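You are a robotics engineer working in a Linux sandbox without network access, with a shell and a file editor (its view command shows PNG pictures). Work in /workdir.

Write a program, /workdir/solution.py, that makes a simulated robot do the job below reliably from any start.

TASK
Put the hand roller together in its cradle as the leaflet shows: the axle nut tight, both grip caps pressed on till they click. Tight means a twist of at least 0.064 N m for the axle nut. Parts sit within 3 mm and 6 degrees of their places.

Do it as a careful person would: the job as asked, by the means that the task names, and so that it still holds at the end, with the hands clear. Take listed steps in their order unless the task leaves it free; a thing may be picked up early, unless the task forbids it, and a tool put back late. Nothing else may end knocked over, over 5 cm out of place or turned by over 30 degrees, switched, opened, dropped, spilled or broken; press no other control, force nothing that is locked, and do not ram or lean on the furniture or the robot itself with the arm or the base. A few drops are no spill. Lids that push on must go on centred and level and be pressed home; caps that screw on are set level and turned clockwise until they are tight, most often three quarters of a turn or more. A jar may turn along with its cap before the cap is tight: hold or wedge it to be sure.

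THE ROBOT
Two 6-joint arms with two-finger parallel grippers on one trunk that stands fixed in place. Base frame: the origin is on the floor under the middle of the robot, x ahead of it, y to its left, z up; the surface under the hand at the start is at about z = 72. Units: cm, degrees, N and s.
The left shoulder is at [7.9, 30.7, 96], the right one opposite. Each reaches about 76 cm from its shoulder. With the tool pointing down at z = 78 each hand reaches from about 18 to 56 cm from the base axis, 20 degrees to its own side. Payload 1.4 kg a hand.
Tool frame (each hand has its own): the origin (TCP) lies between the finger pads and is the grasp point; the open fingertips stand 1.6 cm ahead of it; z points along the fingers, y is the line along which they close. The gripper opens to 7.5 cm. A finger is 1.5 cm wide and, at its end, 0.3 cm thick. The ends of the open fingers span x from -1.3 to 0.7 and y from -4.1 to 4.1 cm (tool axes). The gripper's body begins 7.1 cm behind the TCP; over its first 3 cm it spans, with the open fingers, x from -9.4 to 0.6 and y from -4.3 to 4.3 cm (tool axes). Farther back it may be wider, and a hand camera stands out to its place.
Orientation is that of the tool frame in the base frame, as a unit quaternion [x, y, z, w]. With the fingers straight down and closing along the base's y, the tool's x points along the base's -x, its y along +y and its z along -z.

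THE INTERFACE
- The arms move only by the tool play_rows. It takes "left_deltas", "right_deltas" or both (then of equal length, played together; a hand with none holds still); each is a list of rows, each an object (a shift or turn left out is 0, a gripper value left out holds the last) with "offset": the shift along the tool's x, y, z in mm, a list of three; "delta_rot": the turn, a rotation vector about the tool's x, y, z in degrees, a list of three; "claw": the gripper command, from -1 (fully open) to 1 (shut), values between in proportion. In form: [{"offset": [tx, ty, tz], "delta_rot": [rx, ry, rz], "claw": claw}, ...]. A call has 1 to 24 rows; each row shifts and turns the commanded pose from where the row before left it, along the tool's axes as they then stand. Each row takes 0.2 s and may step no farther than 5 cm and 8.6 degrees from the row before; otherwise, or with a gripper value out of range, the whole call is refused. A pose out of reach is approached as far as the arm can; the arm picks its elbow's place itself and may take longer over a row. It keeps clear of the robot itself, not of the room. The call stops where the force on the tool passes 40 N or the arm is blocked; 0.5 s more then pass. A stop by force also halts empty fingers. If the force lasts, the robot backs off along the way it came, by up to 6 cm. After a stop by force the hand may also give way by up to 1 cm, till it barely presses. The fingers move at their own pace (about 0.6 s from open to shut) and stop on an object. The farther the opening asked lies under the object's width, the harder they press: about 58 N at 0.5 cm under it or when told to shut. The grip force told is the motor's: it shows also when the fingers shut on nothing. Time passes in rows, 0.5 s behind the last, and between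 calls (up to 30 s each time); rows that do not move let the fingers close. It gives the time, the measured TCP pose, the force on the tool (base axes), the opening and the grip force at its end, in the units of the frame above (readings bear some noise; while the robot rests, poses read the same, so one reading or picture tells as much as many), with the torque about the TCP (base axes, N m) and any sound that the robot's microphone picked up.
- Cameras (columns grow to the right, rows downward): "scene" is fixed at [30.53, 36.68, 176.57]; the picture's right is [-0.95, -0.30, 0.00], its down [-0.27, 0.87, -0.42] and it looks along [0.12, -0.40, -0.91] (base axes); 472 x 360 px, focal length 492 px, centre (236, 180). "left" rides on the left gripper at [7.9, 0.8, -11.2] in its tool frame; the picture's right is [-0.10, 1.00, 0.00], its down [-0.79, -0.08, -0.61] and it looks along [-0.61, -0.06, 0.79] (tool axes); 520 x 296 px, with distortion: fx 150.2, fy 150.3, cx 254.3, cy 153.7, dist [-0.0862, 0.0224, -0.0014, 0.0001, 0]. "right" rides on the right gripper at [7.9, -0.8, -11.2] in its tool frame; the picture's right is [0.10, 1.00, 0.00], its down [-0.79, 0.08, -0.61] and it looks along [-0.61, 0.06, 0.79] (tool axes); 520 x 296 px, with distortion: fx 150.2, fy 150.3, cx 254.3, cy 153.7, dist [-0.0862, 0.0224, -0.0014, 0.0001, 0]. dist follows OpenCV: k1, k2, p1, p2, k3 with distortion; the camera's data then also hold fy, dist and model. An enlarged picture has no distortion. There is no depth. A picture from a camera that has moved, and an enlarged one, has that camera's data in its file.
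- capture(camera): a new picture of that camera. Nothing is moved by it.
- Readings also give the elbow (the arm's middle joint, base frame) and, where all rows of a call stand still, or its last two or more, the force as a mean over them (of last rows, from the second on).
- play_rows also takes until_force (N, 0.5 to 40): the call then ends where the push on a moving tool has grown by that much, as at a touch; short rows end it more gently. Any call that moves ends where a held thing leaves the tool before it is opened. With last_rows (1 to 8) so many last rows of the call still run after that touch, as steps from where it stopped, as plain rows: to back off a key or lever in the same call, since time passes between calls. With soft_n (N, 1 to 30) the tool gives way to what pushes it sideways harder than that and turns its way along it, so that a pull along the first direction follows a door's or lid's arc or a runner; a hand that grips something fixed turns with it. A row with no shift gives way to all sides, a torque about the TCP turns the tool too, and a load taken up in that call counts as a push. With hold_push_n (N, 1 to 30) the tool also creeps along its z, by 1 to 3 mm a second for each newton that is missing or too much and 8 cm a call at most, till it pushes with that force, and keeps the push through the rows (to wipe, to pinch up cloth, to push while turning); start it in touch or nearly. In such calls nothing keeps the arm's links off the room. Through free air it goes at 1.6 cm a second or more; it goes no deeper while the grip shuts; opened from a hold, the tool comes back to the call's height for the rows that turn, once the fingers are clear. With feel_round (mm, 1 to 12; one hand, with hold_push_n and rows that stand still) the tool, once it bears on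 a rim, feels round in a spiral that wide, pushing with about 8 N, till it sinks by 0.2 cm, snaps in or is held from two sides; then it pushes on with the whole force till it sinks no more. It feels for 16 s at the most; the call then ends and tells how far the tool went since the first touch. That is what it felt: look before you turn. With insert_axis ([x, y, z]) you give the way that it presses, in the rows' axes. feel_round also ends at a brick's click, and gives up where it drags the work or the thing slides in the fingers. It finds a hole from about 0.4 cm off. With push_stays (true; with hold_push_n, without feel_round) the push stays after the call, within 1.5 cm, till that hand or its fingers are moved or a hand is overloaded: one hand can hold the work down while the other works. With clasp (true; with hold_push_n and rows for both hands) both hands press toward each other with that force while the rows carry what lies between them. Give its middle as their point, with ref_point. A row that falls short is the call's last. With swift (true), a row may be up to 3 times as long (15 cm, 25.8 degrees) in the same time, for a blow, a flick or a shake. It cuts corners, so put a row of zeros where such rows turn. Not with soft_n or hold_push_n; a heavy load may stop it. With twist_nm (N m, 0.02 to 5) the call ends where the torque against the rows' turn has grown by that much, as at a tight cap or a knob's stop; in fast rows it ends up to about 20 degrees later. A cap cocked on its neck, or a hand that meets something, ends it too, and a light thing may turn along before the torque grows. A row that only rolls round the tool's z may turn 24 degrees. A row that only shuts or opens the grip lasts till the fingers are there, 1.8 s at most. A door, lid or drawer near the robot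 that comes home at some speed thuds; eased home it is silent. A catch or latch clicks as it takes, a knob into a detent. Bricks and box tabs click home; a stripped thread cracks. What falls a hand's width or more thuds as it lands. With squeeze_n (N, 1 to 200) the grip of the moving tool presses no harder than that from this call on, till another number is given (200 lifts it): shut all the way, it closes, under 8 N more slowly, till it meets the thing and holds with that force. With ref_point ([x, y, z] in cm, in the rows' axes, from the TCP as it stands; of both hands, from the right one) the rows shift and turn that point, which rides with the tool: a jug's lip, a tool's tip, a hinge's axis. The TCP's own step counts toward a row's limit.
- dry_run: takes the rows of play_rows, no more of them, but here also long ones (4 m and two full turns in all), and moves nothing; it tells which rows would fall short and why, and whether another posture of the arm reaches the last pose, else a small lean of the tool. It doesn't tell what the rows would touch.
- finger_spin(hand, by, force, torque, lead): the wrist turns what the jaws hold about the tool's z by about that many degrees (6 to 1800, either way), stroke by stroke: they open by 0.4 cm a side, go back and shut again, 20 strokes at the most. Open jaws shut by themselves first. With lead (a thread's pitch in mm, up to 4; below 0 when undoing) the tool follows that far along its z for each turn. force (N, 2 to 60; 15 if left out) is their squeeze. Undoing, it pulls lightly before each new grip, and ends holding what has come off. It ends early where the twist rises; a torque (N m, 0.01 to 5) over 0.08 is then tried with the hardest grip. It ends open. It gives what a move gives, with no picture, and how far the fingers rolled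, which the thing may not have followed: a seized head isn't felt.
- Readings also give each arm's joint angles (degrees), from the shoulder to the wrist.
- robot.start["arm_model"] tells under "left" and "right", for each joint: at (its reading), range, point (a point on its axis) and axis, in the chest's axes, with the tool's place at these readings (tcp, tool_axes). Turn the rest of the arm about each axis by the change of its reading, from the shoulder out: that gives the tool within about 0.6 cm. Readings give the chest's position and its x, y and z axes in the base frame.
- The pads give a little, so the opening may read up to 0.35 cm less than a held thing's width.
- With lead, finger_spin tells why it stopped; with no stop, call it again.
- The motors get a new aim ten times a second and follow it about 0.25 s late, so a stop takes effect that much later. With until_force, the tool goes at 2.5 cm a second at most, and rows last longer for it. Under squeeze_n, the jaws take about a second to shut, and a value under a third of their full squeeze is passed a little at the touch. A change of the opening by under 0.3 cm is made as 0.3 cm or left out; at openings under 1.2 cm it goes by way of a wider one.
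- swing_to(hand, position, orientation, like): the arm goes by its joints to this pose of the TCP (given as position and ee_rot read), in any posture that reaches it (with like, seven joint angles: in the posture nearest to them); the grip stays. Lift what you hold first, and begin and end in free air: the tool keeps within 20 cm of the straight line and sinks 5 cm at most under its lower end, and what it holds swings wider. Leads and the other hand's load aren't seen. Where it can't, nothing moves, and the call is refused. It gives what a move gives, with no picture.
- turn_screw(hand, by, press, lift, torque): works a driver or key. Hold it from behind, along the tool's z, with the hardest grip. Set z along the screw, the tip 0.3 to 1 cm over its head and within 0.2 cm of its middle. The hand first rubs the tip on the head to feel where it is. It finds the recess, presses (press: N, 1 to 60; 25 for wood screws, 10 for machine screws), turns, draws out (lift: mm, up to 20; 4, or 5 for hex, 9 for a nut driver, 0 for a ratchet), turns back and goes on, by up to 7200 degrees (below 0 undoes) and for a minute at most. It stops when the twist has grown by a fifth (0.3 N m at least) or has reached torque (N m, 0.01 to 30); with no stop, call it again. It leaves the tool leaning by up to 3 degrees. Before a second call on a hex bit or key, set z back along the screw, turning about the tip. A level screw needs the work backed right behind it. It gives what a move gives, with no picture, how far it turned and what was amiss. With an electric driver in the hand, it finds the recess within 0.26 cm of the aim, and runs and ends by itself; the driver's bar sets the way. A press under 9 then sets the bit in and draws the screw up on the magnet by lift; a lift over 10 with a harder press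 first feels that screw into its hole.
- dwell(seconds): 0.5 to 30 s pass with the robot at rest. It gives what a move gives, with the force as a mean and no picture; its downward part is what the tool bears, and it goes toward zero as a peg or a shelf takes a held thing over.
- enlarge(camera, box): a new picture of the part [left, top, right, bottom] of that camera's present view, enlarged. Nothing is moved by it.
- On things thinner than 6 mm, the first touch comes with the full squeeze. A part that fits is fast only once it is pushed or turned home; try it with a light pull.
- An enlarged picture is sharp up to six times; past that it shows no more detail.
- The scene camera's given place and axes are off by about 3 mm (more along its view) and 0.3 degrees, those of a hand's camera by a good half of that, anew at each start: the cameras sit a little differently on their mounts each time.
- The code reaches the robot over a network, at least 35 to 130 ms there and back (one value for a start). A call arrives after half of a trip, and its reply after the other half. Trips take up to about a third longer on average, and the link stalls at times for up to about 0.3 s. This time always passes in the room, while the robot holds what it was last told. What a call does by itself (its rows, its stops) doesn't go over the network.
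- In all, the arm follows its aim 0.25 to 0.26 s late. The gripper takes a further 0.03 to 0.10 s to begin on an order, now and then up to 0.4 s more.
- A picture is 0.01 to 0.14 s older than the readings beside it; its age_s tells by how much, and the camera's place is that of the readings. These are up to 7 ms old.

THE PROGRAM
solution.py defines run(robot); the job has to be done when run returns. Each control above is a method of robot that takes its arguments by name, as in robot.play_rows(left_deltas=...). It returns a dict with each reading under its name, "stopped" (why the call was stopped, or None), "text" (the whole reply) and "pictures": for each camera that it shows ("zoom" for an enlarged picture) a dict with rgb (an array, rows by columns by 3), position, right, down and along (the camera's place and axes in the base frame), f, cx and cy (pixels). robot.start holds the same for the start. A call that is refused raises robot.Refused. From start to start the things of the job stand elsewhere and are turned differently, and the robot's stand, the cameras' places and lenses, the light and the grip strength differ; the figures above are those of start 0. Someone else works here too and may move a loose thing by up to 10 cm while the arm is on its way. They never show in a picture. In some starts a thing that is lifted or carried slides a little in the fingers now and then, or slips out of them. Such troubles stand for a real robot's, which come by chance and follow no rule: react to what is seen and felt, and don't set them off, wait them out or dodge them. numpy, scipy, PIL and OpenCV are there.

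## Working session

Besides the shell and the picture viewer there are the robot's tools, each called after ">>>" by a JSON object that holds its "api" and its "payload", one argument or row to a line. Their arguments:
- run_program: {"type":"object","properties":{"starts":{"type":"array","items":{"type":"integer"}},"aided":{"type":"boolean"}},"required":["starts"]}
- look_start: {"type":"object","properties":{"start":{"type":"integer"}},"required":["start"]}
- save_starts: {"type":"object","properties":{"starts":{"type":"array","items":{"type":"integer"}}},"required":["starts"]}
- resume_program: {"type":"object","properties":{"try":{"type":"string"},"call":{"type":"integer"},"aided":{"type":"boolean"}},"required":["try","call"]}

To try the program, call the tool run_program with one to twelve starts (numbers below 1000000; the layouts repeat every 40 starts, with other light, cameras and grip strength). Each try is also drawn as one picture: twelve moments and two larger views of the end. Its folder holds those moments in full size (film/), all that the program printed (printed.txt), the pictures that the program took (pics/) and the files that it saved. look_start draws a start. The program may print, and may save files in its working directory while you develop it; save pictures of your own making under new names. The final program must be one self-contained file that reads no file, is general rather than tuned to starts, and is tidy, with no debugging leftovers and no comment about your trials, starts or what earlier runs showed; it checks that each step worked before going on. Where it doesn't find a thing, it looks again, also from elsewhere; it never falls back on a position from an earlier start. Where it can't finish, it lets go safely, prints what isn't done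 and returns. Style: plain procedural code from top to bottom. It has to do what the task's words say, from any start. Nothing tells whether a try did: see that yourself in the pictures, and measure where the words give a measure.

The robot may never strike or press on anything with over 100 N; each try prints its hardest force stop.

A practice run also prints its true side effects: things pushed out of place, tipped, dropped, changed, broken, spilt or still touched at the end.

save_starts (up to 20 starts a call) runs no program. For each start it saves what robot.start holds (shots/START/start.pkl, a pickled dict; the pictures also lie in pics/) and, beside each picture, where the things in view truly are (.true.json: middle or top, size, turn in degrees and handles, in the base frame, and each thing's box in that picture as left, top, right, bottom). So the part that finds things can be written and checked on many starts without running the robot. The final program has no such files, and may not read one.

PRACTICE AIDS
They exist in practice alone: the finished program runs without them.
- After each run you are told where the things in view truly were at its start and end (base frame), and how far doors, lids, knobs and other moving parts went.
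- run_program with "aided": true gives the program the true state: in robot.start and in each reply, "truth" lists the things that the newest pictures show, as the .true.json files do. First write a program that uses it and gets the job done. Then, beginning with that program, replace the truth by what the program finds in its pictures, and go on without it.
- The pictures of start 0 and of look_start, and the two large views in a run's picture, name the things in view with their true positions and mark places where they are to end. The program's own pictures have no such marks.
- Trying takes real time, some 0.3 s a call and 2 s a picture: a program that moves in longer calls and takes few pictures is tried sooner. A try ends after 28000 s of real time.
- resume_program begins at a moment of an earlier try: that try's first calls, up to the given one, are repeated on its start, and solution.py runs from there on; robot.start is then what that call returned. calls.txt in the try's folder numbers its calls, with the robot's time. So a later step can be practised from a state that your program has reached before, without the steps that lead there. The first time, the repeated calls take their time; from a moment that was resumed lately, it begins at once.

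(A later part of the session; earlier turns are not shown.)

```bash
cd /workdir; cat src/h_hands.py
```

```text
# ---------------------------------------------------------------- picking up and putting on

SQUEEZE = dict(bush=30, core=20, sleeve=30, nut=15, cap=12, grip=40, arm=55)


def slip_size(slip):
    return abs(slip[0]) + abs(slip[1]) / 25


SLIPS = sorted([(slide, swing) for slide in (0, 0.2, -0.2, 0.45, -0.45, 0.7, 0.95, 1.2)
                for swing in (0, 4, -4, 8, -8, 12, -12, 16, -16, 21, -21)], key=slip_size)


def moved_with(name, T, plan):
    """Takes a part's new pose, and moves the planned grasp along."""
    plan["start"] = T @ inverse(things[name]["T"]) @ plan["start"]
    things[name]["T"] = T


def way_out(T):
    """The direction in which open fingers leave a part: straight up, unless one of them is under it."""
    return -T[:3, 2] if abs(T[2, 1]) > 0.4 else UP


def pick_up(name, plan):
    hand, kind, way = plan["hand"], things[name]["kind"], way_out(plan["start"] @ plan["grasp"])
    world["grasp"] = plan["key"]
    approach(hand, shifted(plan["start"] @ plan["grasp"], 3 * way), plan["width"] + FINGER_ROOM)
    look(hand, 1.6, middle_of(name))
    view = close_up(hand, corners_of(name))
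    T, share, _ = refit(name, [view], (0.2, 0.2, 0.02), (0.5, 0.5, 2), 0.3)
    dbg('hover', name, share, twist_between(things[name]["T"], T) * 10)
    dbg_keep(view, 'hover', name, T)
    if share < 0.5:
        raise Trouble("the %s is not where it was" % name)
    moved_with(name, T, plan)
    goal = plan["start"] @ plan["grasp"]
    for height, sideways in ((1.6, 0.15), (0.5, 0.1), (0, 0.1)):
        glide(hand, shifted(goal, height * way))
        settle(hand, shifted(goal, height * way), np.array([[0, 0, 1.2]]), sideways, 0.08 + 0.2 * height)
    dbg('at grasp', twist_between(goal, tool(hand)) * 10, arms[hand]["force"])
    shut(hand, 3 if squashes(kind, plan["width"]) else SQUEEZE[kind])
    dbg('shut', arms[hand]["width"], world["reply"][hand + "_grip_force"], arms[hand]["force"])
    if not max(plan["width"] - 0.6, 0.1) < arms[hand]["width"] < plan["width"] + 0.25:
        raise Trouble("the fingers have missed the %s, or caught something else" % name)
    look(hand, 1.6, middle_of(name))
    things[name]["T"], arms[hand]["held"] = plan["start"], name
    view = close_up(hand, corners_of(name))
    T, share, _ = refit(name, [view], (0.15, 0.15, 0.04), (0.5, 0.5, 2), 0.25)
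    dbg('in fingers', share, twist_between(things[name]["T"], T) * 10, (inverse(tool(hand)) @ T)[:3, 3])
    dbg_keep(view, 'shut', name, T)
    arms[hand].update(hold=inverse(tool(hand)) @ T, held_width=arms[hand]["width"], lost=False)
    lift_clear(hand)
    insist_on_hold(hand)
    refit_hold(hand, ())


def lift_clear(hand):
    """Raises the held part off the mat, or off the axle or the pins."""
    arm = arms[hand]
    kind, T = things[arm["held"]]["kind"], tool(hand) @ arm["hold"]
    frame = obstacles(*[name for name in things if name != "frame"])
    rise(hand, max([3] + [z + 1.5 for z in range(11) if part_gap(kind, shifted(T, z * UP), frame) < 0]))


def still_held(hand):
    arm = arms[hand]
    return arm["held"] and not arm["lost"] and arm["width"] > max(arm["held_width"] - 0.6, 0.1)


def insist_on_hold(hand):
    if not still_held(hand):
        raise Trouble("the %s has slipped out of the fingers" % arms[hand]["held"])


def check_hold(hand, from_two_sides=False):
    """Looks whether the part is still in the fingers, and follows it if it has slid."""
    insist_on_hold(hand)
    for count in range(3 if from_two_sides or arms[hand]["watcher"] else 1):
        if refit_hold(hand, post_watcher(hand) if from_two_sides or count else ()):
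            return
    raise Trouble("the %s has shifted too far in the fingers" % arms[hand]["held"])


def refit_hold(hand, views):
    """Takes the part's pose in the fingers from these views, else from a new one; tells whether it was made out."""
    arm = arms[hand]
    name = arm["held"]
    now, was, fits = tool(hand), tool(hand) @ arm["hold"], []
    things[name]["T"] = was
    if views:
        shifts, turns = 0.2, (1, 3, 1)
    elif arm["watcher"]:
        shifts, turns = (0.2, 0.01, 0.2), (0.1, 3, 0.1)
    else:
        shifts, turns = (0.1, 0.03, 0.1), (0.5, 3, 0.5)
    views = views or [close_up(arm["watcher"] or hand, corners_of(name))]
    if arm["watcher"]:
        things["hand"]["T"] = now
    way = unit(now[2, 1] * now[:3, 1] - UP + 0.1 * now[:3, 2])
    for slide, swing in SLIPS:
        things[name]["T"] = twisted(was, np.r_[slide * way, np.radians(swing) * now[:3, 1]], carry(now, [0, 0, 1]))
        T, share, _ = refit(name, views, shifts, turns, 0.25, now[:3, :3])
        fits.append((share - (0.06 + 0.05 * slip_size((slide, swing)) if fits else 0), T))
        if best_of(fits)[0] > 0.86 - 0.05 * slip_size((slide, swing)):
            break
    share, T = best_of(fits)
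    change = twist_between(was, T, carry(was, SHAPES[things[name]["kind"]]["middle"]))
    dbg('hold', len(fits), share, change[:3] @ now[:3, :3] * 10, np.degrees(change[3:] @ now[:3, :3]), arm["width"])
    for view in views: dbg_keep(view, 'hold', name, T)
    if share > 0.4 and (np.linalg.norm(change[:3]) > 0.03 or np.linalg.norm(change[3:]) > 0.015):
        arm["hold"] = inverse(now) @ T
    things[name]["T"] = now @ arm["hold"]
    return share > 0.4


def lower(hand, goal, points, to, step, stray=np.inf):
    """Sinks along the vertical through a pose to a height over it, unless it catches or strays; gives the offsets on the way."""
    lag, track = -0.5, [(carry(tool(hand), points) - carry(goal, points)).mean(0)]
    while len(track) < 60 and track[-1][2] > to + 0.06:
        height = track[-1][2]
        down = np.clip(height - to, 0.15, step if lag < 0.25 else 0.2)
        nudge(hand, shifted(goal, height * UP), points, 0.35, down)
        track.append((carry(tool(hand), points) - carry(goal, points)).mean(0))
        sunk = height - track[-1][2]
        lag = max(0.0 if sunk > 0.08 else -0.5, min(lag + down - sunk, 0.3 if sunk > 0.08 else 9))
        dbg('   low %.2f lag %.2f' % (height - sunk, lag), (carry(tool(hand), points) - carry(goal, points))[:, :2].ravel() * 10, arms[hand]["force"], arms[hand]["width"])
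        if lag > 0.7 or np.linalg.norm(track[-1][:2]) > stray or arms[hand]["force"][2] > 6 and sunk < 0.15:
            break
    return np.array(track)


def line_up(hand, goal, points, within):
    """Brings points of the tool over their places, checking by the grid; tells whether they came near."""
    for _ in range(3):
        settle(hand, goal, points, within, 0.15)
        if not is_level(hand):
            look(hand, 1.6)
            dbg_keep(world['last_look'], 'line', arms[hand]["held"])
        if misses(hand, goal, points)[0] < within + 0.02:
            break
    dbg('lined up', misses(hand, goal, points))
    return misses(hand, goal, points)[0] < within + 0.15


def next_try(caught, window, sight):
    """The offset at which a part most likely goes on, after those at which it has caught; sight is least sure in depth."""
    offsets = np.mgrid[-20:21, -20:21].transpose(1, 2, 0) * 0.02
    belief = (1 + (np.sum(offsets ** 2, -1) - 0.6 * (offsets @ sight) ** 2) / 0.12 ** 2) ** -2.5
    for offset in caught:
        belief *= 1 - 0.75 * np.exp(-(np.linalg.norm(offsets - offset, axis=-1) / window) ** 4)
    return offsets.reshape(-1, 2)[cv2.GaussianBlur(belief, (0, 0), np.hypot(window / 2, 0.02) / 0.02).argmax()]


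def feed(hand, seat, holes, gate, threaded):
    """Takes the held part through a gate: lines up over it, and backs off to try beside it where it catches.

    A part that is not yet threaded on the axle may also have sunk beside the gate."""
    arm, places, caught, drifts, astray = arms[hand], carry(seat, holes), [], [np.zeros(2)], 0
    entry, passed, window = gate
    for count in range(17):
        if astray == 3:
            break
        if count == 3 and watch_from_side(hand):
            caught = []
        swing = (0, 0, 0.012, -0.012)[len(caught) % 4] * (len(holes) > 1)
        aim = next_try(caught, window, unit((places.mean(0) - (tool(hand) @ arm["mount"])[:3, 3])[:2])) - np.mean(drifts, 0)
        goal = twisted(seat, np.r_[aim, 0, 0, 0, swing], places.mean(0)) @ inverse(arm["hold"])
        points = carry(arm["hold"], holes)
        track = lower(hand, goal, points, entry + 0.5, 0.6)
        if track[-1, 2] < entry + 0.56:
            astray += not line_up(hand, shifted(goal, (entry + 0.3) * UP), points, max(window / 2, 0.05))
            track = lower(hand, goal, points, passed, 0.2, window + 0.17)
        check_hold(hand)
        miss = carry(tool(hand) @ arm["hold"], holes) - places
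        if miss[:, 2].max() < passed + 0.2 and (threaded or np.linalg.norm(miss.mean(0)[:2]) < window + 0.3):
            return
        drifts.append(track[np.argmax(track[:, 2] < max(entry + 0.03, track[-1, 2] + 0.1)), :2].clip(-0.15, 0.15))
        caught.append(aim + drifts[-1])
        dbg('caught at', caught[-1], aim, track[-1], miss.ravel())
        glide(hand, shifted(tool(hand), 1.1 * UP))
        if arm["watcher"]:
            check_hold(hand)
    raise Trouble("the %s does not go on" % arm["held"])


def slide_home(hand, seat, ledge):
    """Opens the fingers a little, and rattles the part between them for as long as it hangs on the axle's ledge."""
    arm = arms[hand]
    name = arm["held"]
    things[name]["T"] = tool(hand) @ arm["hold"]
    open_to(hand, arm["held_width"] + 0.55)
    here = arm["read"]
    ways = np.array([here[:3, 1], unit(np.cross(here[:3, 1], UP))])
    for count in range(14):
        if (things[name]["T"] - seat)[2, 3] < ledge - 0.4:
            break
        view = close_up(hand, corners_of(name))
        T, share, _ = refit(name, [view], 0.15, 3, 0.3)
        dbg('hangs?', share, show(T), (T - seat)[2, 3])
        dbg_keep(view, 'hangs', name, T)
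        if share < 0.55:
            break
        things[name]["T"] = T
        angles = np.radians(45) * np.arange(1, 21) * (-1) ** count
        play(hand, [shifted(here, [0.55 * np.sin(a), 0.35 * (count % 3 > 0) * np.cos(a)] @ ways) for a in angles] + [here] * 2)


def is_level(hand):
    return abs(tool(hand)[2, 1]) > 0.8


def watch_from_side(hand):
    """A hand's own camera judges the depth of a long load poorly: calls in the other one, and tells whether it came."""
    if arms[hand]["watcher"] or np.ptp(SHAPES[things[arms[hand]["held"]]["kind"]]["corners"], axis=0).max() < 5:
        return False
    try:
        check_hold(hand, True)
    except Trouble:
        recall_watcher(hand)
    return arms[hand]["watcher"] is not None


def post_watcher(hand):
    """The other hand's camera takes the held part from two sides, and stays where it sees it slide between the fingers."""
    arm, other = arms[hand], HANDS[hand == "left"]
    name, arm["watcher"] = arm["held"], other
    things[name]["T"], things["hand"] = tool(hand) @ arm["hold"], dict(kind="hand", T=tool(hand))
    middle, views = middle_of(name), []
    options = [(worth, (T @ arms[other]["mount"])[:3, 3] - middle, T) for distance in (22, 26, 31)
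               for worth, _, T in viewpoints(other, middle, distance, corners_of(name)[::5])]
    if not options:
        raise Trouble("no place to watch from")
    arms[other]["parked"] = False
    across = tool(hand)[:3, 1] * (not is_level(hand))
    pairs = [(a[0] + 1.5 * b[0] + 0.2 * min(angle_between(a[1], b[1]), 35) + 5 * abs(unit(b[1]) @ across), a[2], b[2])
             for a in options for b in options]
    for T in best_of(pairs)[1:]:
        follow(other, route(other, T))
        look(other, 1.6, middle * [1, 1, 0])
        views.append(close_up(other, corners_of(name)))
    dbg('watch', [unit(v["T"][:3, 3] - middle) for v in views])
    return views


def recall_watcher(hand):
    other, arms[hand]["watcher"] = arms[hand]["watcher"], None
    if other:
        try:
            park(other)
        finally:
            del things["hand"]


def put_on(hand, seat, holes, gates, stop):
    arm = arms[hand]
    travel(hand, shifted(seat @ inverse(arm["hold"]), (gates[0][0] + 1.6) * UP))
    look(hand, 1.6)
    check_hold(hand, is_level(hand))
    for gate in gates:
        feed(hand, seat, holes, gate, gate is not gates[0])
    lower(hand, seat @ inverse(arm["hold"]), carry(arm["hold"], holes), stop, 0.5)
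    recall_watcher(hand)


def let_go(hand, lift):
    arm = arms[hand]
    open_to(hand, arm["held_width"] + 1.1)
    arm["held"] = None
    if way_out(tool(hand)) is not UP:
        glide(hand, shifted(tool(hand), 3.2 * way_out(tool(hand))))
    rise(hand, lift)


# ---------------------------------------------------------------- putting down

def come_to_rest(kind, T):
    """The pose into which a part settles when it is let go on the mat."""
    options = [(angle_between(stance[2, :3], turned[2, :3]), turned, stance)
               for stance in STANCES[kind] for turned in T @ GRASPS[kind]["turns"]]
    angle, T, stance = min(options, key=lambda option: option[0])
    corners = carry(T, SHAPES[kind]["corners"])
    foot = corners[corners[:, 2] < corners[:, 2].min() + 0.05].mean(0)
    T = twisted(T, np.r_[0, 0, 0, unit(np.cross(T[:3, :3] @ stance[2, :3], UP)) * np.radians(angle)], foot)
    return shifted(T, -carry(T, SHAPES[kind]["corners"])[:, 2].min() * UP)


def put_down(hand, end):
    arm = arms[hand]
    thing = things[arm["held"]]
    travel(hand, shifted(end @ inverse(arm["hold"]), 2.5 * UP))
    look(hand, 1.6)
    lower(hand, end @ inverse(arm["hold"]), carry(arm["hold"], [SHAPES[thing["kind"]]["middle"]]), -0.1, 0.5)
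    thing["T"] = come_to_rest(thing["kind"], tool(hand) @ arm["hold"])
    let_go(hand, 3)


def set_aside(hand):
    """Puts the held part down on a free spot, if possible standing as it now hangs."""
    arm = arms[hand]
    name, kind = arm["held"], things[arm["held"]]["kind"]
    places = depots(name, STANCES[kind], [0])[:, 0]
    tilts = np.repeat([tilt_between(kind, tool(hand) @ arm["hold"], T) for T in places[:, 0]], places.shape[1])
    poses = places.reshape(-1, 4, 4) @ inverse(arm["hold"])
    lowest = (poses[:, 2, :3] @ hand_points(arm["held_width"] + 1.1).T).min(1) + poses[:, 2, 3]
    poses[:, 2, 3] += np.maximum(0.2 - lowest, 0)
    worths = worth_of(np.minimum(room_at(hand, poses), room_at(hand, pose(3 * UP) @ poses))) + 3 * np.minimum(lowest, 0) - tilts / 15
    T, worth = best_usable(hand, poses, worths, (arm["held_width"], arm["held_width"] + 1.1), 3.0, obstacles(name))
    if worth == -np.inf:
        raise Trouble("there is no room to put the %s down" % name)
    put_down(hand, T @ arm["hold"])


def free_hands():
    """After a mishap, leaves both hands empty and up in the air; a part that was lost is forgotten."""
    take_in(world["robot"].dwell(seconds=1))
    for hand in HANDS:
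        recall_watcher(hand)
    for hand, arm in arms.items():
        if still_held(hand):
            lift_clear(hand)
            set_aside(hand)
        elif not arm["parked"]:
            open_to(hand, arm["width"] + 1.2)
            things.pop(arm["held"], None)
            arm["held"] = None
            if tool(hand)[2, 3] < AXLE_TOP + 3:
                rise(hand, AXLE_TOP + 3 - tool(hand)[2, 3])


# ---------------------------------------------------------------- pressing

STEADY_PUSH = 8


def press_pose(name, place, width):
    """A hand, its pose and the point of its fingertips for pressing on a place."""
    points = obstacles(name)
    for pitch in np.arange(0, 61, 7.5):
        tip, options = np.array([0.5 if pitch else -0.05, 0, 1.6]), []
        poses = np.array([pose(place + 0.3 * UP - facing(a, pitch) @ tip, facing(a, pitch)) for a in range(-180, 180, 10)])
        for hand in HANDS:
            room = np.minimum(room_at(hand, poses), room_at(hand, pose(3 * UP) @ poses))
            worths = worth_of(room - 0.7) - arms[hand]["parked"]
            options.append((hand, *best_usable(hand, poses, worths, width, 2.5, points)))
        hand, T, worth = max(options, key=lambda option: option[2])
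        if worth > -np.inf:
            return hand, shifted(T, -0.3 * UP), tip
    raise Trouble("the %s cannot be pressed" % name)


def bear_down(hand, tip, most, clicks):
    """Pushes straight down, lightly and then in ever harder thrusts, until something has clicked or a force is reached.

    Gives the direction in which the fingers slid off, if they did."""
    rest, steady = arms[hand]["read"], np.zeros(3)
    out, trim = unit((rest[:3, 3] - arm_base(hand)) * [1, 1, 0]), np.zeros(3)

    def ramp(first, last, rows):
        return [straining(hand, rest, tip, force) for force in np.linspace(first, last, rows + 1)[1:]]

    for force in np.arange(4, most + 0.1, 4):
        before, peak, steady = steady, trim - force * UP, trim - min(force, STEADY_PUSH) * UP
        thrust = force > STEADY_PUSH
        path = ramp(before, peak, 11 if thrust else 6) + ramp(peak, peak, 3) + ramp(peak, steady, 8 if thrust else 0)
        reply = play(hand, path, start=straining(hand, rest, tip, before))
        dbg('   push', force, arms[hand]["force"], twist_between(rest, arms[hand]["read"], carry(rest, tip)) * [10, 10, 10, 57, 57, 57])
        slid = (carry(arms[hand]["read"], tip) - carry(rest, tip)) * [1, 1, 0]
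        if reply["stopped"] or world["clicks"] > clicks or np.linalg.norm(slid) > 0.9:
            break
        trim += 0.35 * (not thrust) * (arms[hand]["force"] @ out) * out
    if not reply["stopped"]:
        play(hand, ramp(steady, np.zeros(3), 6), start=path[-1])
    return unit(slid) * (np.linalg.norm(slid) > 0.7)


def press(name, place, width, most):
    """Presses on a place with the fingertips; gives the direction in which they slid off, if they did."""
    hand, goal, tip = press_pose(name, place, width)
    clicks, slid = world["clicks"], np.zeros(3)
    dbg('PRESS', name, hand, goal[:3, 2], most)
    approach(hand, shifted(goal, 2.5 * UP), width)
    look(hand, 1.6, place)
    lower(hand, goal, tip[None], 0.7, 0.6)
    if line_up(hand, shifted(goal, 0.5 * UP), tip[None], 0.08):
        lower(hand, goal, tip[None], 0.08, 0.2)
        slid = bear_down(hand, tip, most, clicks)
    rise(hand, 2.5)
    return slid
```

```bash
cd /workdir; cat src/f_plan.py src/a_head.py
```

```text
# ---------------------------------------------------------------- grasps
# A grasp is a pose of the tool in the part's frame.  Each kind of part has its
# grasps, their widths and likings, the turns that leave the part unchanged, and
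# its entries: at what roll and how much higher than usual it may be let go over
# its seat where the arm's reach is short, with the liking for that.

FINGER_ROOM = 1.3


def about(point, R):
    return pose(point - R @ point, R)


def round_grasps(kind, width, low, high, reversible, more=()):
    """Pinches across a cylinder, at every pitch, that take in its near end."""
    grasps, long = list(more), high - low > 3
    for pitch in np.arange(-180, 180, 7.5):
        R = facing(0, pitch)
        sense = 1 if R[2, 2] < 1e-6 else -1
        pad = np.array([0.4 * np.sin(np.radians(pitch)) * abs(R[2, 2]) * sense, 0, 0.8 if long else 1.25])
        ahead = -(sense * (np.array([(-0.65, 0, 1.6), (0.55, 0, 1.6)]) - pad) @ R[2]).min()
        depth = (2.0 if long else high - low - 0.22) - ahead
        level = high - depth if sense > 0 else low + depth
        if abs(R[2, 2]) < 0.5 and not long:
            level = (low + high) / 2
        grasps.append((pose(level * UP - R @ pad, R), width, -0.02 * min(abs(pitch), 180 - abs(pitch))))
    turns = [pose(R=turn("z", a)) for a in range(0, 360, 10)]
    return grasp_set(grasps, turns + [T @ about(SHAPES[kind]["middle"], turn("x", 180)) for T in turns if reversible])


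def wall_grasps(inner, outer, top, chord=1.8):
    """Pinches on a tube's wall, which leave it round: one finger goes into the bore until it is as wide as the chord."""
    grasps, width = [], outer - np.sqrt(inner ** 2 - chord ** 2 / 4)
    edges = np.array([(0.55, 0, 1.6), (0.55, 0, -1.2)]), np.array([(-0.65, 0, 1.6), (-3.85, 0, -1.2)])
    for pitch in np.arange(0, 53, 7.5):
        R, levels = facing(0, pitch), np.arange(-2, 1, 0.01)
        sides = np.array([np.interp(levels, edge @ R[2], edge @ R[0]) for edge in edges])
        k = np.argmax(np.ptp(sides, axis=0) > chord)
        grasps += [(pose([-sides[:, k].mean(), side * (outer - width / 2), top - levels[k]], R), width, -0.03 * abs(pitch - 25))
                   for side in (1, -1)]
    return grasps


def bar_grasps(width, places, edge, leans, roll=0):
    """Pinches across a bar; one that leans about the bar's edge holds by friction alone and is a late choice."""
    return [(pose(place - R @ [-0.1, 0, 0.9], R), width, liking - 0.02 * abs(pitch) - (2 + 0.05 * lean ** 2) * (lean != 0))
            for place, liking in places for azimuth in (0, 180) for pitch in np.arange(-30, 53, 7.5) for lean in leans
            for R in [rot(unit(edge) * np.radians(lean)) @ turn("x", roll) @ facing(azimuth, pitch)]]


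def flat_grasps(thickness, places, sides, azimuths):
    """Pinches on a bar's top and bottom: taken from above when it lies on its side, they reach farthest at its seat."""
    return [(pose([x, -0.3 * side, z + thickness / 2] - R @ [-0.1, 0, 0.9], R), thickness, liking - 0.03 * abs(pitch))
            for x, z, liking in places for side in sides for azimuth in azimuths for pitch in np.arange(-30, 31, 7.5)
            for R in [turn("x", 90 * side) @ facing(azimuth, pitch)]]


def grasp_set(grasps, turns, entries=()):
    poses, widths, likings = map(np.array, zip(*grasps))
    return dict(poses=poses, widths=widths, likings=likings, turns=np.array(turns), entries=[(0, 0, 0), *entries])


SLOPE = (2.1, 0, -CRANK)
ALONG_ARM = [((x, 0, z + PLATE / 2), -5) for x, z in ((1.8, CRANK), (4, CRANK / 2), (8, 0), (11.5, 0), (15, 0))]
GRASPS = dict(
    bush=round_grasps("bush", 3.0, 0, 0.7, False), core=round_grasps("core", 2.5, 0, 7, True),
    sleeve=round_grasps("sleeve", 3.8, 0, 7, True, wall_grasps(1.38, 1.88, 7)),
    nut=round_grasps("nut", 2.2, 0, 1, True), cap=round_grasps("cap", 1.4, 0, 1, False),
    grip=grasp_set(bar_grasps(2.6, [((x, 0, 1.35), -0.3 * abs(x)) for x in (0, -1.5, 1.5, -3, 3)], (1, 0, 0), [0])
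                   + flat_grasps(2.2, [(0, 0, 0), (-3, 0, -2), (3, 0, -2)], [1], [0]),
                   [about(SHAPES["grip"]["middle"], R) for R in [np.eye(3)] + [turn(axis, 180) for axis in "xyz"]],
                   [(0, 1.9, -0.5)] + [(roll, 2.4, -1 - 0.7 * abs(roll)) for roll in (0, -5, 5, -9, 9, -13, 13, -17, 17, -21, 21)]),
    arm=grasp_set(bar_grasps(1.8, [((4.2, 0, 1.3), 0), ((3.8, 0, 1.95), -0.3), ((3.3, 0, 2.7), -1)],
                             SLOPE, (0, -8, 8, -13, 13, -18, 18))
                  + bar_grasps(1.8, [((6, 0, 0.45), 0)], (1, 0, 0), (0, -13, 13, -20, 20), 180)
                  + [grasp for roll in (0, 180) for grasp in bar_grasps(1.8, ALONG_ARM, (1, 0, 0), [0], roll)]
                  + flat_grasps(PLATE, [(11.2, 0, 0), (9.2, 0, -1.5), (7, 0, -2), (13.2, 0, -2.5), (15.2, 0, -3), (1.7, CRANK, -1.5)],
                                (1, -1), (0, 180)),
                  [np.eye(4)], [(0, 1.0, -0.5)]))


# ---------------------------------------------------------------- planning a carry
# Worths are at most zero: they count the want of room in the arm and dislike of the grasp.

AMPLE_ROOM, RELAY_COST = 3.5, 3.0
PALM_HULL = PALM_POINTS[ConvexHull(PALM_POINTS).vertices]


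def worth_of(room):
    return np.where(room > 0, np.minimum(room - AMPLE_ROOM, 0) + 5 * np.minimum(room - 1.2, 0), -np.inf)


def squashes(kind, width):
    return kind == "sleeve" and width > 2


def rate_grasp(hand, kind, k, places, lift):
    """The worth of a grasp at each of these poses of the part; minus infinity where it cannot be."""
    poses = places @ GRASPS[kind]["poses"][k]
    room = np.minimum(room_at(hand, poses), room_at(hand, pose(lift * UP) @ poses))
    floor = np.minimum((places[..., 2, :3] @ SHAPES[kind]["corners"].T).min(-1) + places[..., 2, 3], 0)
    hull = np.r_[hand_points(GRASPS[kind]["widths"][k] + FINGER_ROOM)[:-len(PALM_POINTS)], PALM_HULL]
    for normal, limit in ((UP, floor), (LEAFLET[:3], -LEAFLET[3])):
        lowest = (normal @ poses[..., :3, :3] @ hull.T).min(-1)
        room[lowest + poses[..., :3, 3] @ normal < limit + 0.14] = 0
    if kind == "sleeve" and not squashes(kind, GRASPS[kind]["widths"][k]):
        room[places[..., 2, 2] < 0.9] = 0
    return worth_of(room) - world["failures"].count((hand, kind, k))


def usable(hand, T, width, lift, points):
    """Whether the tool can come straight down to a pose."""
    heights = np.arange(0, lift + 0.01, lift / 4)
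    return (all(hand_gap(shifted(T, z * UP), width, points) > 0.12 + 0.1 * min(z, 3) for z in heights)
            and all(room_left(hand, read_of(hand, shifted(T, z * UP))) > 0.15 for z in (0, lift)))


def best_usable(hand, poses, worths, width, lift, points):
    """The pose with the most room for both the arm and the hand, and its worth."""
    found = [(-np.inf, -np.inf, 0)]
    for k in np.argsort(-worths)[:24]:
        if worths[k] + 2 > max(found)[0] and usable(hand, poses[k], width, lift, points):
            q = joints_for(hand, poses[k])[0]
            gap = min(gap_to(hand_solids(width), poses[k], points, [0, 0, -9.5], np.array([10, 6, 11.5])), 1)
            found.append((worths[k] + 2 * gap - 0.4 * np.abs(q[4:]).sum(), worths[k] + gap - 1, k))
    _, worth, k = max(found)
    return poses[k], worth


def plan_carry(name, ends, lift, bonus, last):
    """The best way to take a part to one of these poses with a single grasp."""
    kind, points, options = things[name]["kind"], obstacles(name), []
    grasps = GRASPS[kind]
    starts = things[name]["T"] @ grasps["turns"]
    for hand in HANDS:
        for k, liking in enumerate(grasps["likings"]):
            picks = 0.5 * rate_grasp(hand, kind, k, starts, 3.0)
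            if np.isfinite(picks.max()) and not (last and squashes(kind, grasps["widths"][k])):
                places = rate_grasp(hand, kind, k, ends, lift) + bonus
                options.append((picks.max() + places.max() + liking, hand, k, picks, places))
    best = dict(worth=-np.inf)
    for hope, hand, k, picks, places in sorted(options, key=lambda option: -option[0]):
        if hope <= best["worth"] + 0.3:
            break
        width, grasp = grasps["widths"][k], grasps["poses"][k]
        pick, pick_worth = best_usable(hand, starts @ grasp, picks, (width, width + FINGER_ROOM), 3.0, points)
        if pick_worth == -np.inf:
            continue
        place, place_worth = best_usable(hand, ends @ grasp, places, (width, width + 0.8), lift, points)
        worth = pick_worth + place_worth + grasps["likings"][k]
        if worth > best["worth"]:
            best = dict(hand=hand, worth=worth, width=width, grasp=grasp, key=(hand, kind, k),
                        start=pick @ inverse(grasp), end=place @ inverse(grasp))
    return best


def last_grasps(name, ends, lift, bonus):
    """The worths of the best grasps with which a part can be put in one of these poses."""
    kind, points, worths = things[name]["kind"], obstacles(name), {}
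    grasps = GRASPS[kind]
    rated = [(rate_grasp(hand, kind, k, ends, lift) + bonus + liking, hand, k)
             for hand in HANDS for k, liking in enumerate(grasps["likings"]) if not squashes(kind, grasps["widths"][k])]
    for places, hand, k in sorted(rated, key=lambda entry: -entry[0].max()):
        if places.max() <= max([-np.inf, *worths.values()]) - 4:
            break
        worths[hand, k] = best_usable(hand, ends @ grasps["poses"][k], places, grasps["widths"][k] + [0, 0.8], lift, points)[1]
    return worths


def tilt_between(kind, A, B):
    """By how much a part has to be tipped over to get from one pose to another."""
    return min(angle_between(up, B[2, :3]) for up in (A @ GRASPS[kind]["turns"])[:, 2, :3])


def depots(name, stances, leans, variety=0):
    """Free poses on the mat for putting a part down, each with the leans at which it may be let go there."""
    kind, points, found = things[name]["kind"], obstacles(name), []
    spots = np.array([(x, y, 0.0) for x in (-12, -8, -4, 0) for y in range(-30, 31, 5)])
    free = np.minimum([np.linalg.norm((points - spot)[:, :2], axis=1).min() for spot in spots], 6 if SHAPES[kind]["round"] else 9)
    liking = free - 0.1 * np.linalg.norm(spots + world["origin"] - [42, 0, MAT_HEIGHT], axis=1)
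    liking += world["dice"].uniform(0, 1 + variety, len(spots))
    for _ in range(5):
        spot = spots[liking.argmax()]
        liking[np.linalg.norm(spots - spot, axis=1) < 7] = -np.inf
        for stance in stances:
            drop = 0 if SHAPES[kind]["round"] else 0.02
            ways = np.array([shifted(resting(kind, turn("x", lean) @ stance[:3, :3]), drop * abs(lean) * UP) for lean in leans])
            for yaw in range(0, 360, 30 if SHAPES[kind]["round"] else 15):
                poses = pose(spot, turn("z", yaw)) @ ways
                on_mat = np.all(np.abs(carry(poses[0], SHAPES[kind]["corners"])[:, :2]) < MAT_HALF)
                found += [poses] if on_mat and part_gap(kind, poses[0], points) > 1.8 else []
    if not found:
        raise Trouble("there is no room to put the %s down" % name)
    return np.array(found)[:, :, None] @ GRASPS[kind]["turns"]


def plan_relay(name, end, at_end, variety):
    """The first carry of the best way to a pose on which the part is put down, or tipped over, between grasps."""
    kind = things[name]["kind"]
    likings, tipping = GRASPS[kind]["likings"], kind == "arm" or tilt_between(kind, things[name]["T"], end) > 45
    leans = np.array([0, 15, -15, 24, -24, 30, -30][:1 if not tipping else 3 if kind in ("core", "sleeve") else 7])
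    places = depots(name, [T for T in STANCES[kind] if tipping or tilt_between(kind, T, end) < 45], leans, variety)
    pairs = [(hand, k) for hand in HANDS for k in range(len(likings)) if (hand, k) in at_end or tipping and likings[k] > -3]
    at_depot = np.array([rate_grasp(hand, kind, k, places, 3.0).max(-1) for hand, k in pairs])
    holding, costs = np.array([at_end.get(pair, -np.inf) for pair in pairs]), RELAY_COST + np.abs(leans) / 8
    for _ in range(3):
        onward = (0.5 * at_depot[:, :, 0] + holding[:, None]).max(0)[:, None] - costs
        holding = np.maximum(holding, (at_depot + onward).max((1, 2)) + likings[[k for _, k in pairs]])
    return plan_carry(name, places.reshape(-1, 4, 4), 3.0, np.repeat(onward.ravel(), places.shape[2]), False)


def plan_way(name, end, lift):
    """The next carry on a part's way to a pose, and whether it is the last."""
    grasps = GRASPS[things[name]["kind"]]
    ends = np.concatenate([end @ pose(height * UP, turn("x", roll)) @ grasps["turns"] for roll, height, _ in grasps["entries"]])
    bonus = np.repeat([liking for *_, liking in grasps["entries"]], len(grasps["turns"]))
    direct, relay = plan_carry(name, ends, lift, bonus, True), dict(worth=-np.inf)
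    at_end = last_grasps(name, ends, lift, bonus) if direct["worth"] < -RELAY_COST - 1 else {}
    hope = max([-np.inf, *at_end.values()]) - RELAY_COST - 1
    for variety in range(0, 10, 2):
        if direct["worth"] < hope and relay["worth"] < hope - 5 - variety / 3:
            relay = max(relay, plan_relay(name, end, at_end, variety), key=lambda plan: plan["worth"])
    if max(direct["worth"], relay["worth"]) == -np.inf:
        raise Trouble("the %s cannot be brought to its place" % name)
    return (relay, False) if relay["worth"] > direct["worth"] + 1 else (direct, True)
"""Puts the hand roller together in its cradle.

All places are in the mat's frame: origin in the middle of the mat's top, axes
along those of the robot's base, lengths in cm.  Poses are 4 x 4 matrices.
The hand cameras find their own pose from the grid printed on the mat, and
each such fix refines a model of how the arms differ from their readings.
"""
import cv2
import numpy as np
from scipy.ndimage import gaussian_filter1d
from scipy.spatial import ConvexHull

HANDS = ("left", "right")
UP = np.array([0.0, 0.0, 1.0])
MAT_HALF = np.array([16.5, 39.0])
MAT_HEIGHT = 72.6
TABLE = -0.6

world = {}
arms = {}
things = {}


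class Trouble(Exception):
    """A step that did not work."""


# ---------------------------------------------------------------- poses

def unit(v):
    v = np.asarray(v, float)
    return v / np.maximum(np.linalg.norm(v, axis=-1, keepdims=True), 1e-12)


def rot(vector):
    return cv2.Rodrigues(np.asarray(vector, float))[0]


def rotvec(R):
    return cv2.Rodrigues(np.array(R[:3, :3], float))[0].ravel()


def pose(p=(0, 0, 0), R=np.eye(3)):
    T = np.eye(4)
    T[:3, :3], T[:3, 3] = R, p
    return T


def inverse(T):
    return np.linalg.inv(T)


def carry(T, points):
    return np.asarray(points, float) @ T[:3, :3].T + T[:3, 3]


def shifted(T, offset):
    return pose(T[:3, 3] + offset, T[:3, :3])


def twisted(T, twist, pivot=None):
    """T turned about the pivot (its origin if none) by twist[3:], then shifted by twist[:3]."""
    pivot = T[:3, 3] if pivot is None else pivot
    R = rot(twist[3:])
    return pose(pivot + R @ (T[:3, 3] - pivot) + twist[:3], R @ T[:3, :3])


def twist_between(A, B, pivot=None):
    pivot = A[:3, 3] if pivot is None else pivot
    D = B @ inverse(A)
    return np.r_[carry(D, pivot) - pivot, rotvec(D)]


def turn(axis, degrees):
    return rot(np.eye(3)["xyz".index(axis)] * np.radians(degrees))


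def facing(azimuth, pitch=0.0, lean=0.0):
    """Tool axes: fingers down, swung towards the azimuth by pitch and sideways by lean."""
    return turn("z", azimuth) @ turn("x", lean) @ turn("y", 180 - pitch)


def angle_between(a, b):
    return np.degrees(np.arccos(np.clip(unit(a) @ unit(b), -1, 1)))


def heading(v):
    return np.degrees(np.arctan2(v[1], v[0]))
```

>>> {"api": "resume_program", "payload": {
  "try": "048_start67",
  "call": 219
}}

```text
start 67: the program ran to its end; ended at 466 s after 224 calls; force stops 0; side effects: br sleeve is still touched; picture: runs/050_start67/film.png
truly, at the start (base frame, cm): nylon bush middle [27.4, 11.1, 73.3], turned 103.0 degrees; roller core middle [46.1, 18.6, 76.1], turned 131.0 degrees; rubber sleeve middle [40.4, -6.5, 76.1], turned -137.0 degrees; nylon bush middle [46.0, 32.0, 73.3], turned 90.0 degrees; wooden grip middle [44.0, -22.9, 73.7], turned 111.0 degrees; side arm middle [40.5, 16.4, 74.3], turned -81.0 degrees; axle nut middle [25.7, -11.0, 73.0], turned -165.0 degrees; grip cap middle [30.7, -14.3, 73.2], turned 46.0 degrees; grip cap middle [36.2, -26.9, 73.2], turned 113.0 degrees; roller frame middle [48.0, 6.3, 77.7], turned -90.0 degrees; project board middle [42.5, 8.0, 74.3], turned -90.0 degrees
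truly, at the end (base frame, cm): nylon bush middle [48.0, 14.0, 73.6], turned 86.0 degrees; roller core middle [48.0, 14.0, 77.1], turned -156.0 degrees; rubber sleeve middle [48.0, 14.0, 80.7], turned -165.0 degrees; nylon bush middle [46.0, 32.0, 73.3], turned 90.0 degrees; wooden grip middle [44.0, -22.9, 73.7], turned 111.0 degrees; side arm middle [40.5, 16.4, 74.3], turned -81.0 degrees; axle nut middle [25.7, -11.0, 73.0], turned -164.0 degrees; grip cap middle [30.7, -14.3, 73.2], turned 45.0 degrees; grip cap middle [36.2, -26.9, 73.2], turned 113.0 degrees; roller frame middle [48.0, 6.3, 77.7], turned -90.0 degrees; project board middle [42.5, 8.0, 74.3], turned -90.0 degrees; hand roller leaflet middle [75.0, 11.9, 85.3], turned -84.0 degrees
nd, reply["stopped"]))
lib.Trouble: the right hand did not get there (None)
REAL 214 CPU 5 MEM 133
```

```bash
cd /workdir; grep -v '^\s*$' runs/050_start67/printed.txt | cut -c1-200 | tail -90
```

```text
  351 caught at [-0.06  0.15] [0.01 0.07] [0.04 0.04 6.91] [0.06 0.12 6.91]
  360 lined up [0.05 0.03]
  361    low 7.26 lag -0.31 [ 0.84 -0.42] [ 0.6 -0.1 -0.1] 0.66
  361    low 7.03 lag 0.00 [ 0.22 -0.06] [-0.2  0.3  0. ] 0.66
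  362    low 6.99 lag 0.16 [ 0.45 -0.52] [ 2.1 -0.4  3. ] 0.66
  363    low 6.99 lag 0.36 [ 0.51 -0.6 ] [ 1.9 -0.7  4. ] 0.66
  364    low 6.98 lag 0.55 [ 0.59 -0.64] [ 4.1 -1.6  4.3] 0.66
  365    low 6.97 lag 0.75 [ 0.62 -0.52] [1.  0.3 3.8] 0.66
  365 hold 1 0.87 [-0.2   0.02  0.14] [-0.01 -0.39 -0.  ] 0.66
  365 caught at [ 0.09 -0.02] [ 0.07 -0.01] [ 0.06 -0.05  6.97] [ 0.13 -0.07  6.97]
  380 surprise right 0 [-0.42  1.59 -1.59 -0.35 -0.38  0.38]
  381 watch [array([-0.01, -0.94,  0.35]), array([-0.91, -0.24,  0.34])]
  381 hold 1 0.88 [-0.81  0.82 -0.46] [ 0.19 -0.61 -0.09] 0.66
  392 lined up [0.05 0.02]
  393    low 7.14 lag 0.00 [-0.12  0.37] [ 5.5 -2.4  1.7] 0.66
  394    low 7.07 lag 0.13 [0.3  0.52] [0.4 0.  0. ] 0.66
  395    low 6.97 lag 0.23 [1.09 0.09] [1.3 0.  1.9] 0.66
  396    low 6.98 lag 0.43 [ 1.02 -0.03] [ 1.3 -0.9  2.1] 0.66
  397    low 6.95 lag 0.61 [1.25 0.16] [ 3.2 -0.7  4.3] 0.66
  397    low 6.94 lag 0.80 [1.25 0.16] [1.2 0.1 3.5] 0.66
  397 hold 1 0.95 [-1.68  0.01 -0.47] [-0.02 -0.49 -0.01] 0.66
  397 caught at [ 0.13 -0.  ] [ 0.02 -0.01] [0.13 0.02 6.94] [ 0.23 -0.14  7.05]
  399 hold 1 0.95 [0.57 0.02 0.62] [-0.01  0.04  0.01] 0.66
  406 lined up [0.03 0.01]
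  407    low 7.24 lag -0.35 [ 0.62 -0.28] [-1.7  0.5 -1.4] 0.66
  408    low 7.09 lag 0.00 [0.14 0.4 ] [-6.1  2.2 -2.4] 0.66
  409    low 7.06 lag 0.17 [0.93 0.52] [ 2.3 -1.1  1.7] 0.66
  410    low 7.05 lag 0.36 [1.28 0.19] [ 0.7 -0.3  1.3] 0.66
  411    low 7.04 lag 0.55 [ 1.69 -0.16] [2.9 0.1 4.4] 0.66
  411    low 7.06 lag 0.77 [ 1.67 -0.99] [ 3.3 -1.   2.8] 0.66
  411 hold 1 0.95 [ 1.29 -0.    0.13] [ 0.01 -0.01 -0.01] 0.66
  411 caught at [-0.01  0.03] [-0.03 -0.01] [ 0.17 -0.1   7.06] [ 0.08 -0.01  7.  ]
  412 hold 1 0.89 [-0.15  0.    0.15] [ 0.01  0.08 -0.  ] 0.66
  418 lined up [0.05 0.14]
  418    low 7.04 lag 0.00 [-0.36 -0.3 ] [2.2 0.2 0.3] 0.66
  419    low 7.04 lag 0.19 [ 0.25 -0.23] [0.6 0.  0.5] 0.66
  420    low 7.00 lag 0.35 [ 0.35 -0.52] [ 4.1 -1.1  2.9] 0.66
  421    low 6.99 lag 0.54 [ 0.09 -1.33] [ 7.2 -1.3  5.6] 0.66
  422    low 6.97 lag 0.72 [ 0.16 -1.28] [ 6.4 -1.3  4.7] 0.66
  422 hold 1 0.95 [ 0.13  0.03 -0.81] [-0.01 -0.    0.01] 0.66
  422 caught at [-0.04 -0.12] [-0.01 -0.09] [ 0.02 -0.13  6.97] [-0.01 -0.18  7.04]
  423 hold 1 0.93 [0.08 0.01 1.04] [ 0.01 -0.04 -0.01] 0.66
  432 lined up [0.03 0.09]
  433    low 7.35 lag -0.34 [-0.06 -0.27] [ 2.2 -1.8  0.4] 0.66
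  434    low 7.25 lag 0.00 [ 0.36 -0.4 ] [-4.4  2.4  0.1] 0.66
  434    low 7.06 lag 0.01 [ 0.07 -0.31] [-5.   1.1 -0.3] 0.66
  435    low 7.06 lag 0.21 [ 1.24 -0.36] [ 0.9 -0.2 -0.3] 0.66
  436    low 6.96 lag 0.30 [1.35 0.37] [-10.    3.7  -1. ] 0.66
  437    low 6.94 lag 0.48 [ 2.04 -0.18] [ 4.3 -1.9  6.1] 0.66
  437 hold 1 0.97 [-1.68 -0.02 -0.43] [ 0.04 -0.38 -0.03] 0.66
  437 caught at [0.09 0.13] [-0.04  0.09] [ 0.2  -0.02  6.94] [ 0.24 -0.07  7.04]
  438 hold 1 0.95 [-0.02  0.    0.6 ] [ 0.02  0.12 -0.  ] 0.66
  445 lined up [0.05 0.05]
  446    low 7.32 lag -0.33 [ 0.81 -0.96] [0.1 0.5 0.4] 0.66
  447    low 7.29 lag -0.16 [ 1.44 -1.31] [-5.6  2.3 -1.9] 0.66
  447    low 7.05 lag 0.00 [-0.09 -1.1 ] [0.3 0.9 0.5] 0.66
  448    low 7.03 lag 0.19 [ 1.69 -1.61] [ 1.7 -0.7  1.5] 0.66
  449    low 6.98 lag 0.33 [ 3.55 -0.73] [ 5.2 -0.8  2.6] 0.66
  449 hold 1 0.95 [ 0.63  0.02 -0.85] [-0.    0.13  0.01] 0.66
  449 caught at [-0.01 -0.18] [ 0.   -0.07] [ 0.36 -0.07  6.98] [ 0.31 -0.06  7.03]
  450 hold 1 0.96 [-0.15  0.02  0.72] [ 0.   -0.09 -0.  ] 0.66
  451 lined up [0.07 0.09]
  452    low 7.27 lag 0.00 [ 0.61 -0.15] [ 4.4 -1.   1.5] 0.66
  453    low 7.01 lag 0.00 [-1.03 -0.72] [-9.9  2.6 -2.7] 0.66
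  454    low 7.00 lag 0.20 [-0.03 -1.12] [0.1 0.9 0.4] 0.66
  455    low 7.00 lag 0.39 [ 1.23 -1.  ] [-0.2 -0.2  0.8] 0.66
  455    low 6.48 lag 0.07 [-0.53 -0.47] [-2.4  0.6 -0.9] 0.66
  455 hold 1 0.91 [-0.47  0.    0.14] [ 0.   -0.15 -0.  ] 0.66
  456    low 6.06 lag 0.00 [-0.12 -0.82] [-4.8  2.4 -0.2] 0.66
  457    low 5.80 lag 0.23 [ 0.68 -1.21] [ 0.1 -0.1  0.6] 0.66
  458    low 5.25 lag 0.18 [-0.16 -0.74] [ 3.2 -1.5 -0.1] 0.66
  459    low 4.76 lag 0.19 [ 0.2  -0.45] [-7.3  2.6  0.4] 0.66
  460    low 4.25 lag 0.19 [0.64 0.09] [-2.9 -0.1  1.3] 0.66
  460    low 3.77 lag 0.20 [0.02 0.46] [-2.2 -0.2  0.2] 0.66
  461    low 3.55 lag 0.16 [-0.47  0.08] [-9.7  2.2 -0.6] 0.66
  463 NOTE 442 right hand out of reach, approached as far as the arm can: row 3 (row 3: the arm would meet the other arm; short by 2.1 cm and 1.0 degrees)
Traceback (most recent call last):
  File "/workdir/src/h_hands.py", line 263, in put_on
    recall_watcher(hand)
    ~~~~~~~~~~~~~~^^^^^^
  File "/workdir/src/h_hands.py", line 250, in recall_watcher
    park(other)
    ~~~~^^^^^^^
  File "/workdir/src/e_move.py", line 129, in park
    follow(hand, route(hand, pose(np.array([29, 41 * side, 97]) - world["origin"], facing(15 * side))))
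    ~~~~~~^^^^^^^^^^^^^^^^^^^^^^^^^^^^^^^^^^^^^^^^^^^^^^^^^^^^^^^^^^^^^^^^^^^^^^^^^^^^^^^^^^^^^^^^^^^^^
  File "/workdir/src/e_move.py", line 123, in follow
    raise Trouble("the %s hand did not get there (%s)" % (hand, reply["stopped"]))
lib.Trouble: the right hand did not get there (None)
REAL 214 CPU 5 MEM 133
```

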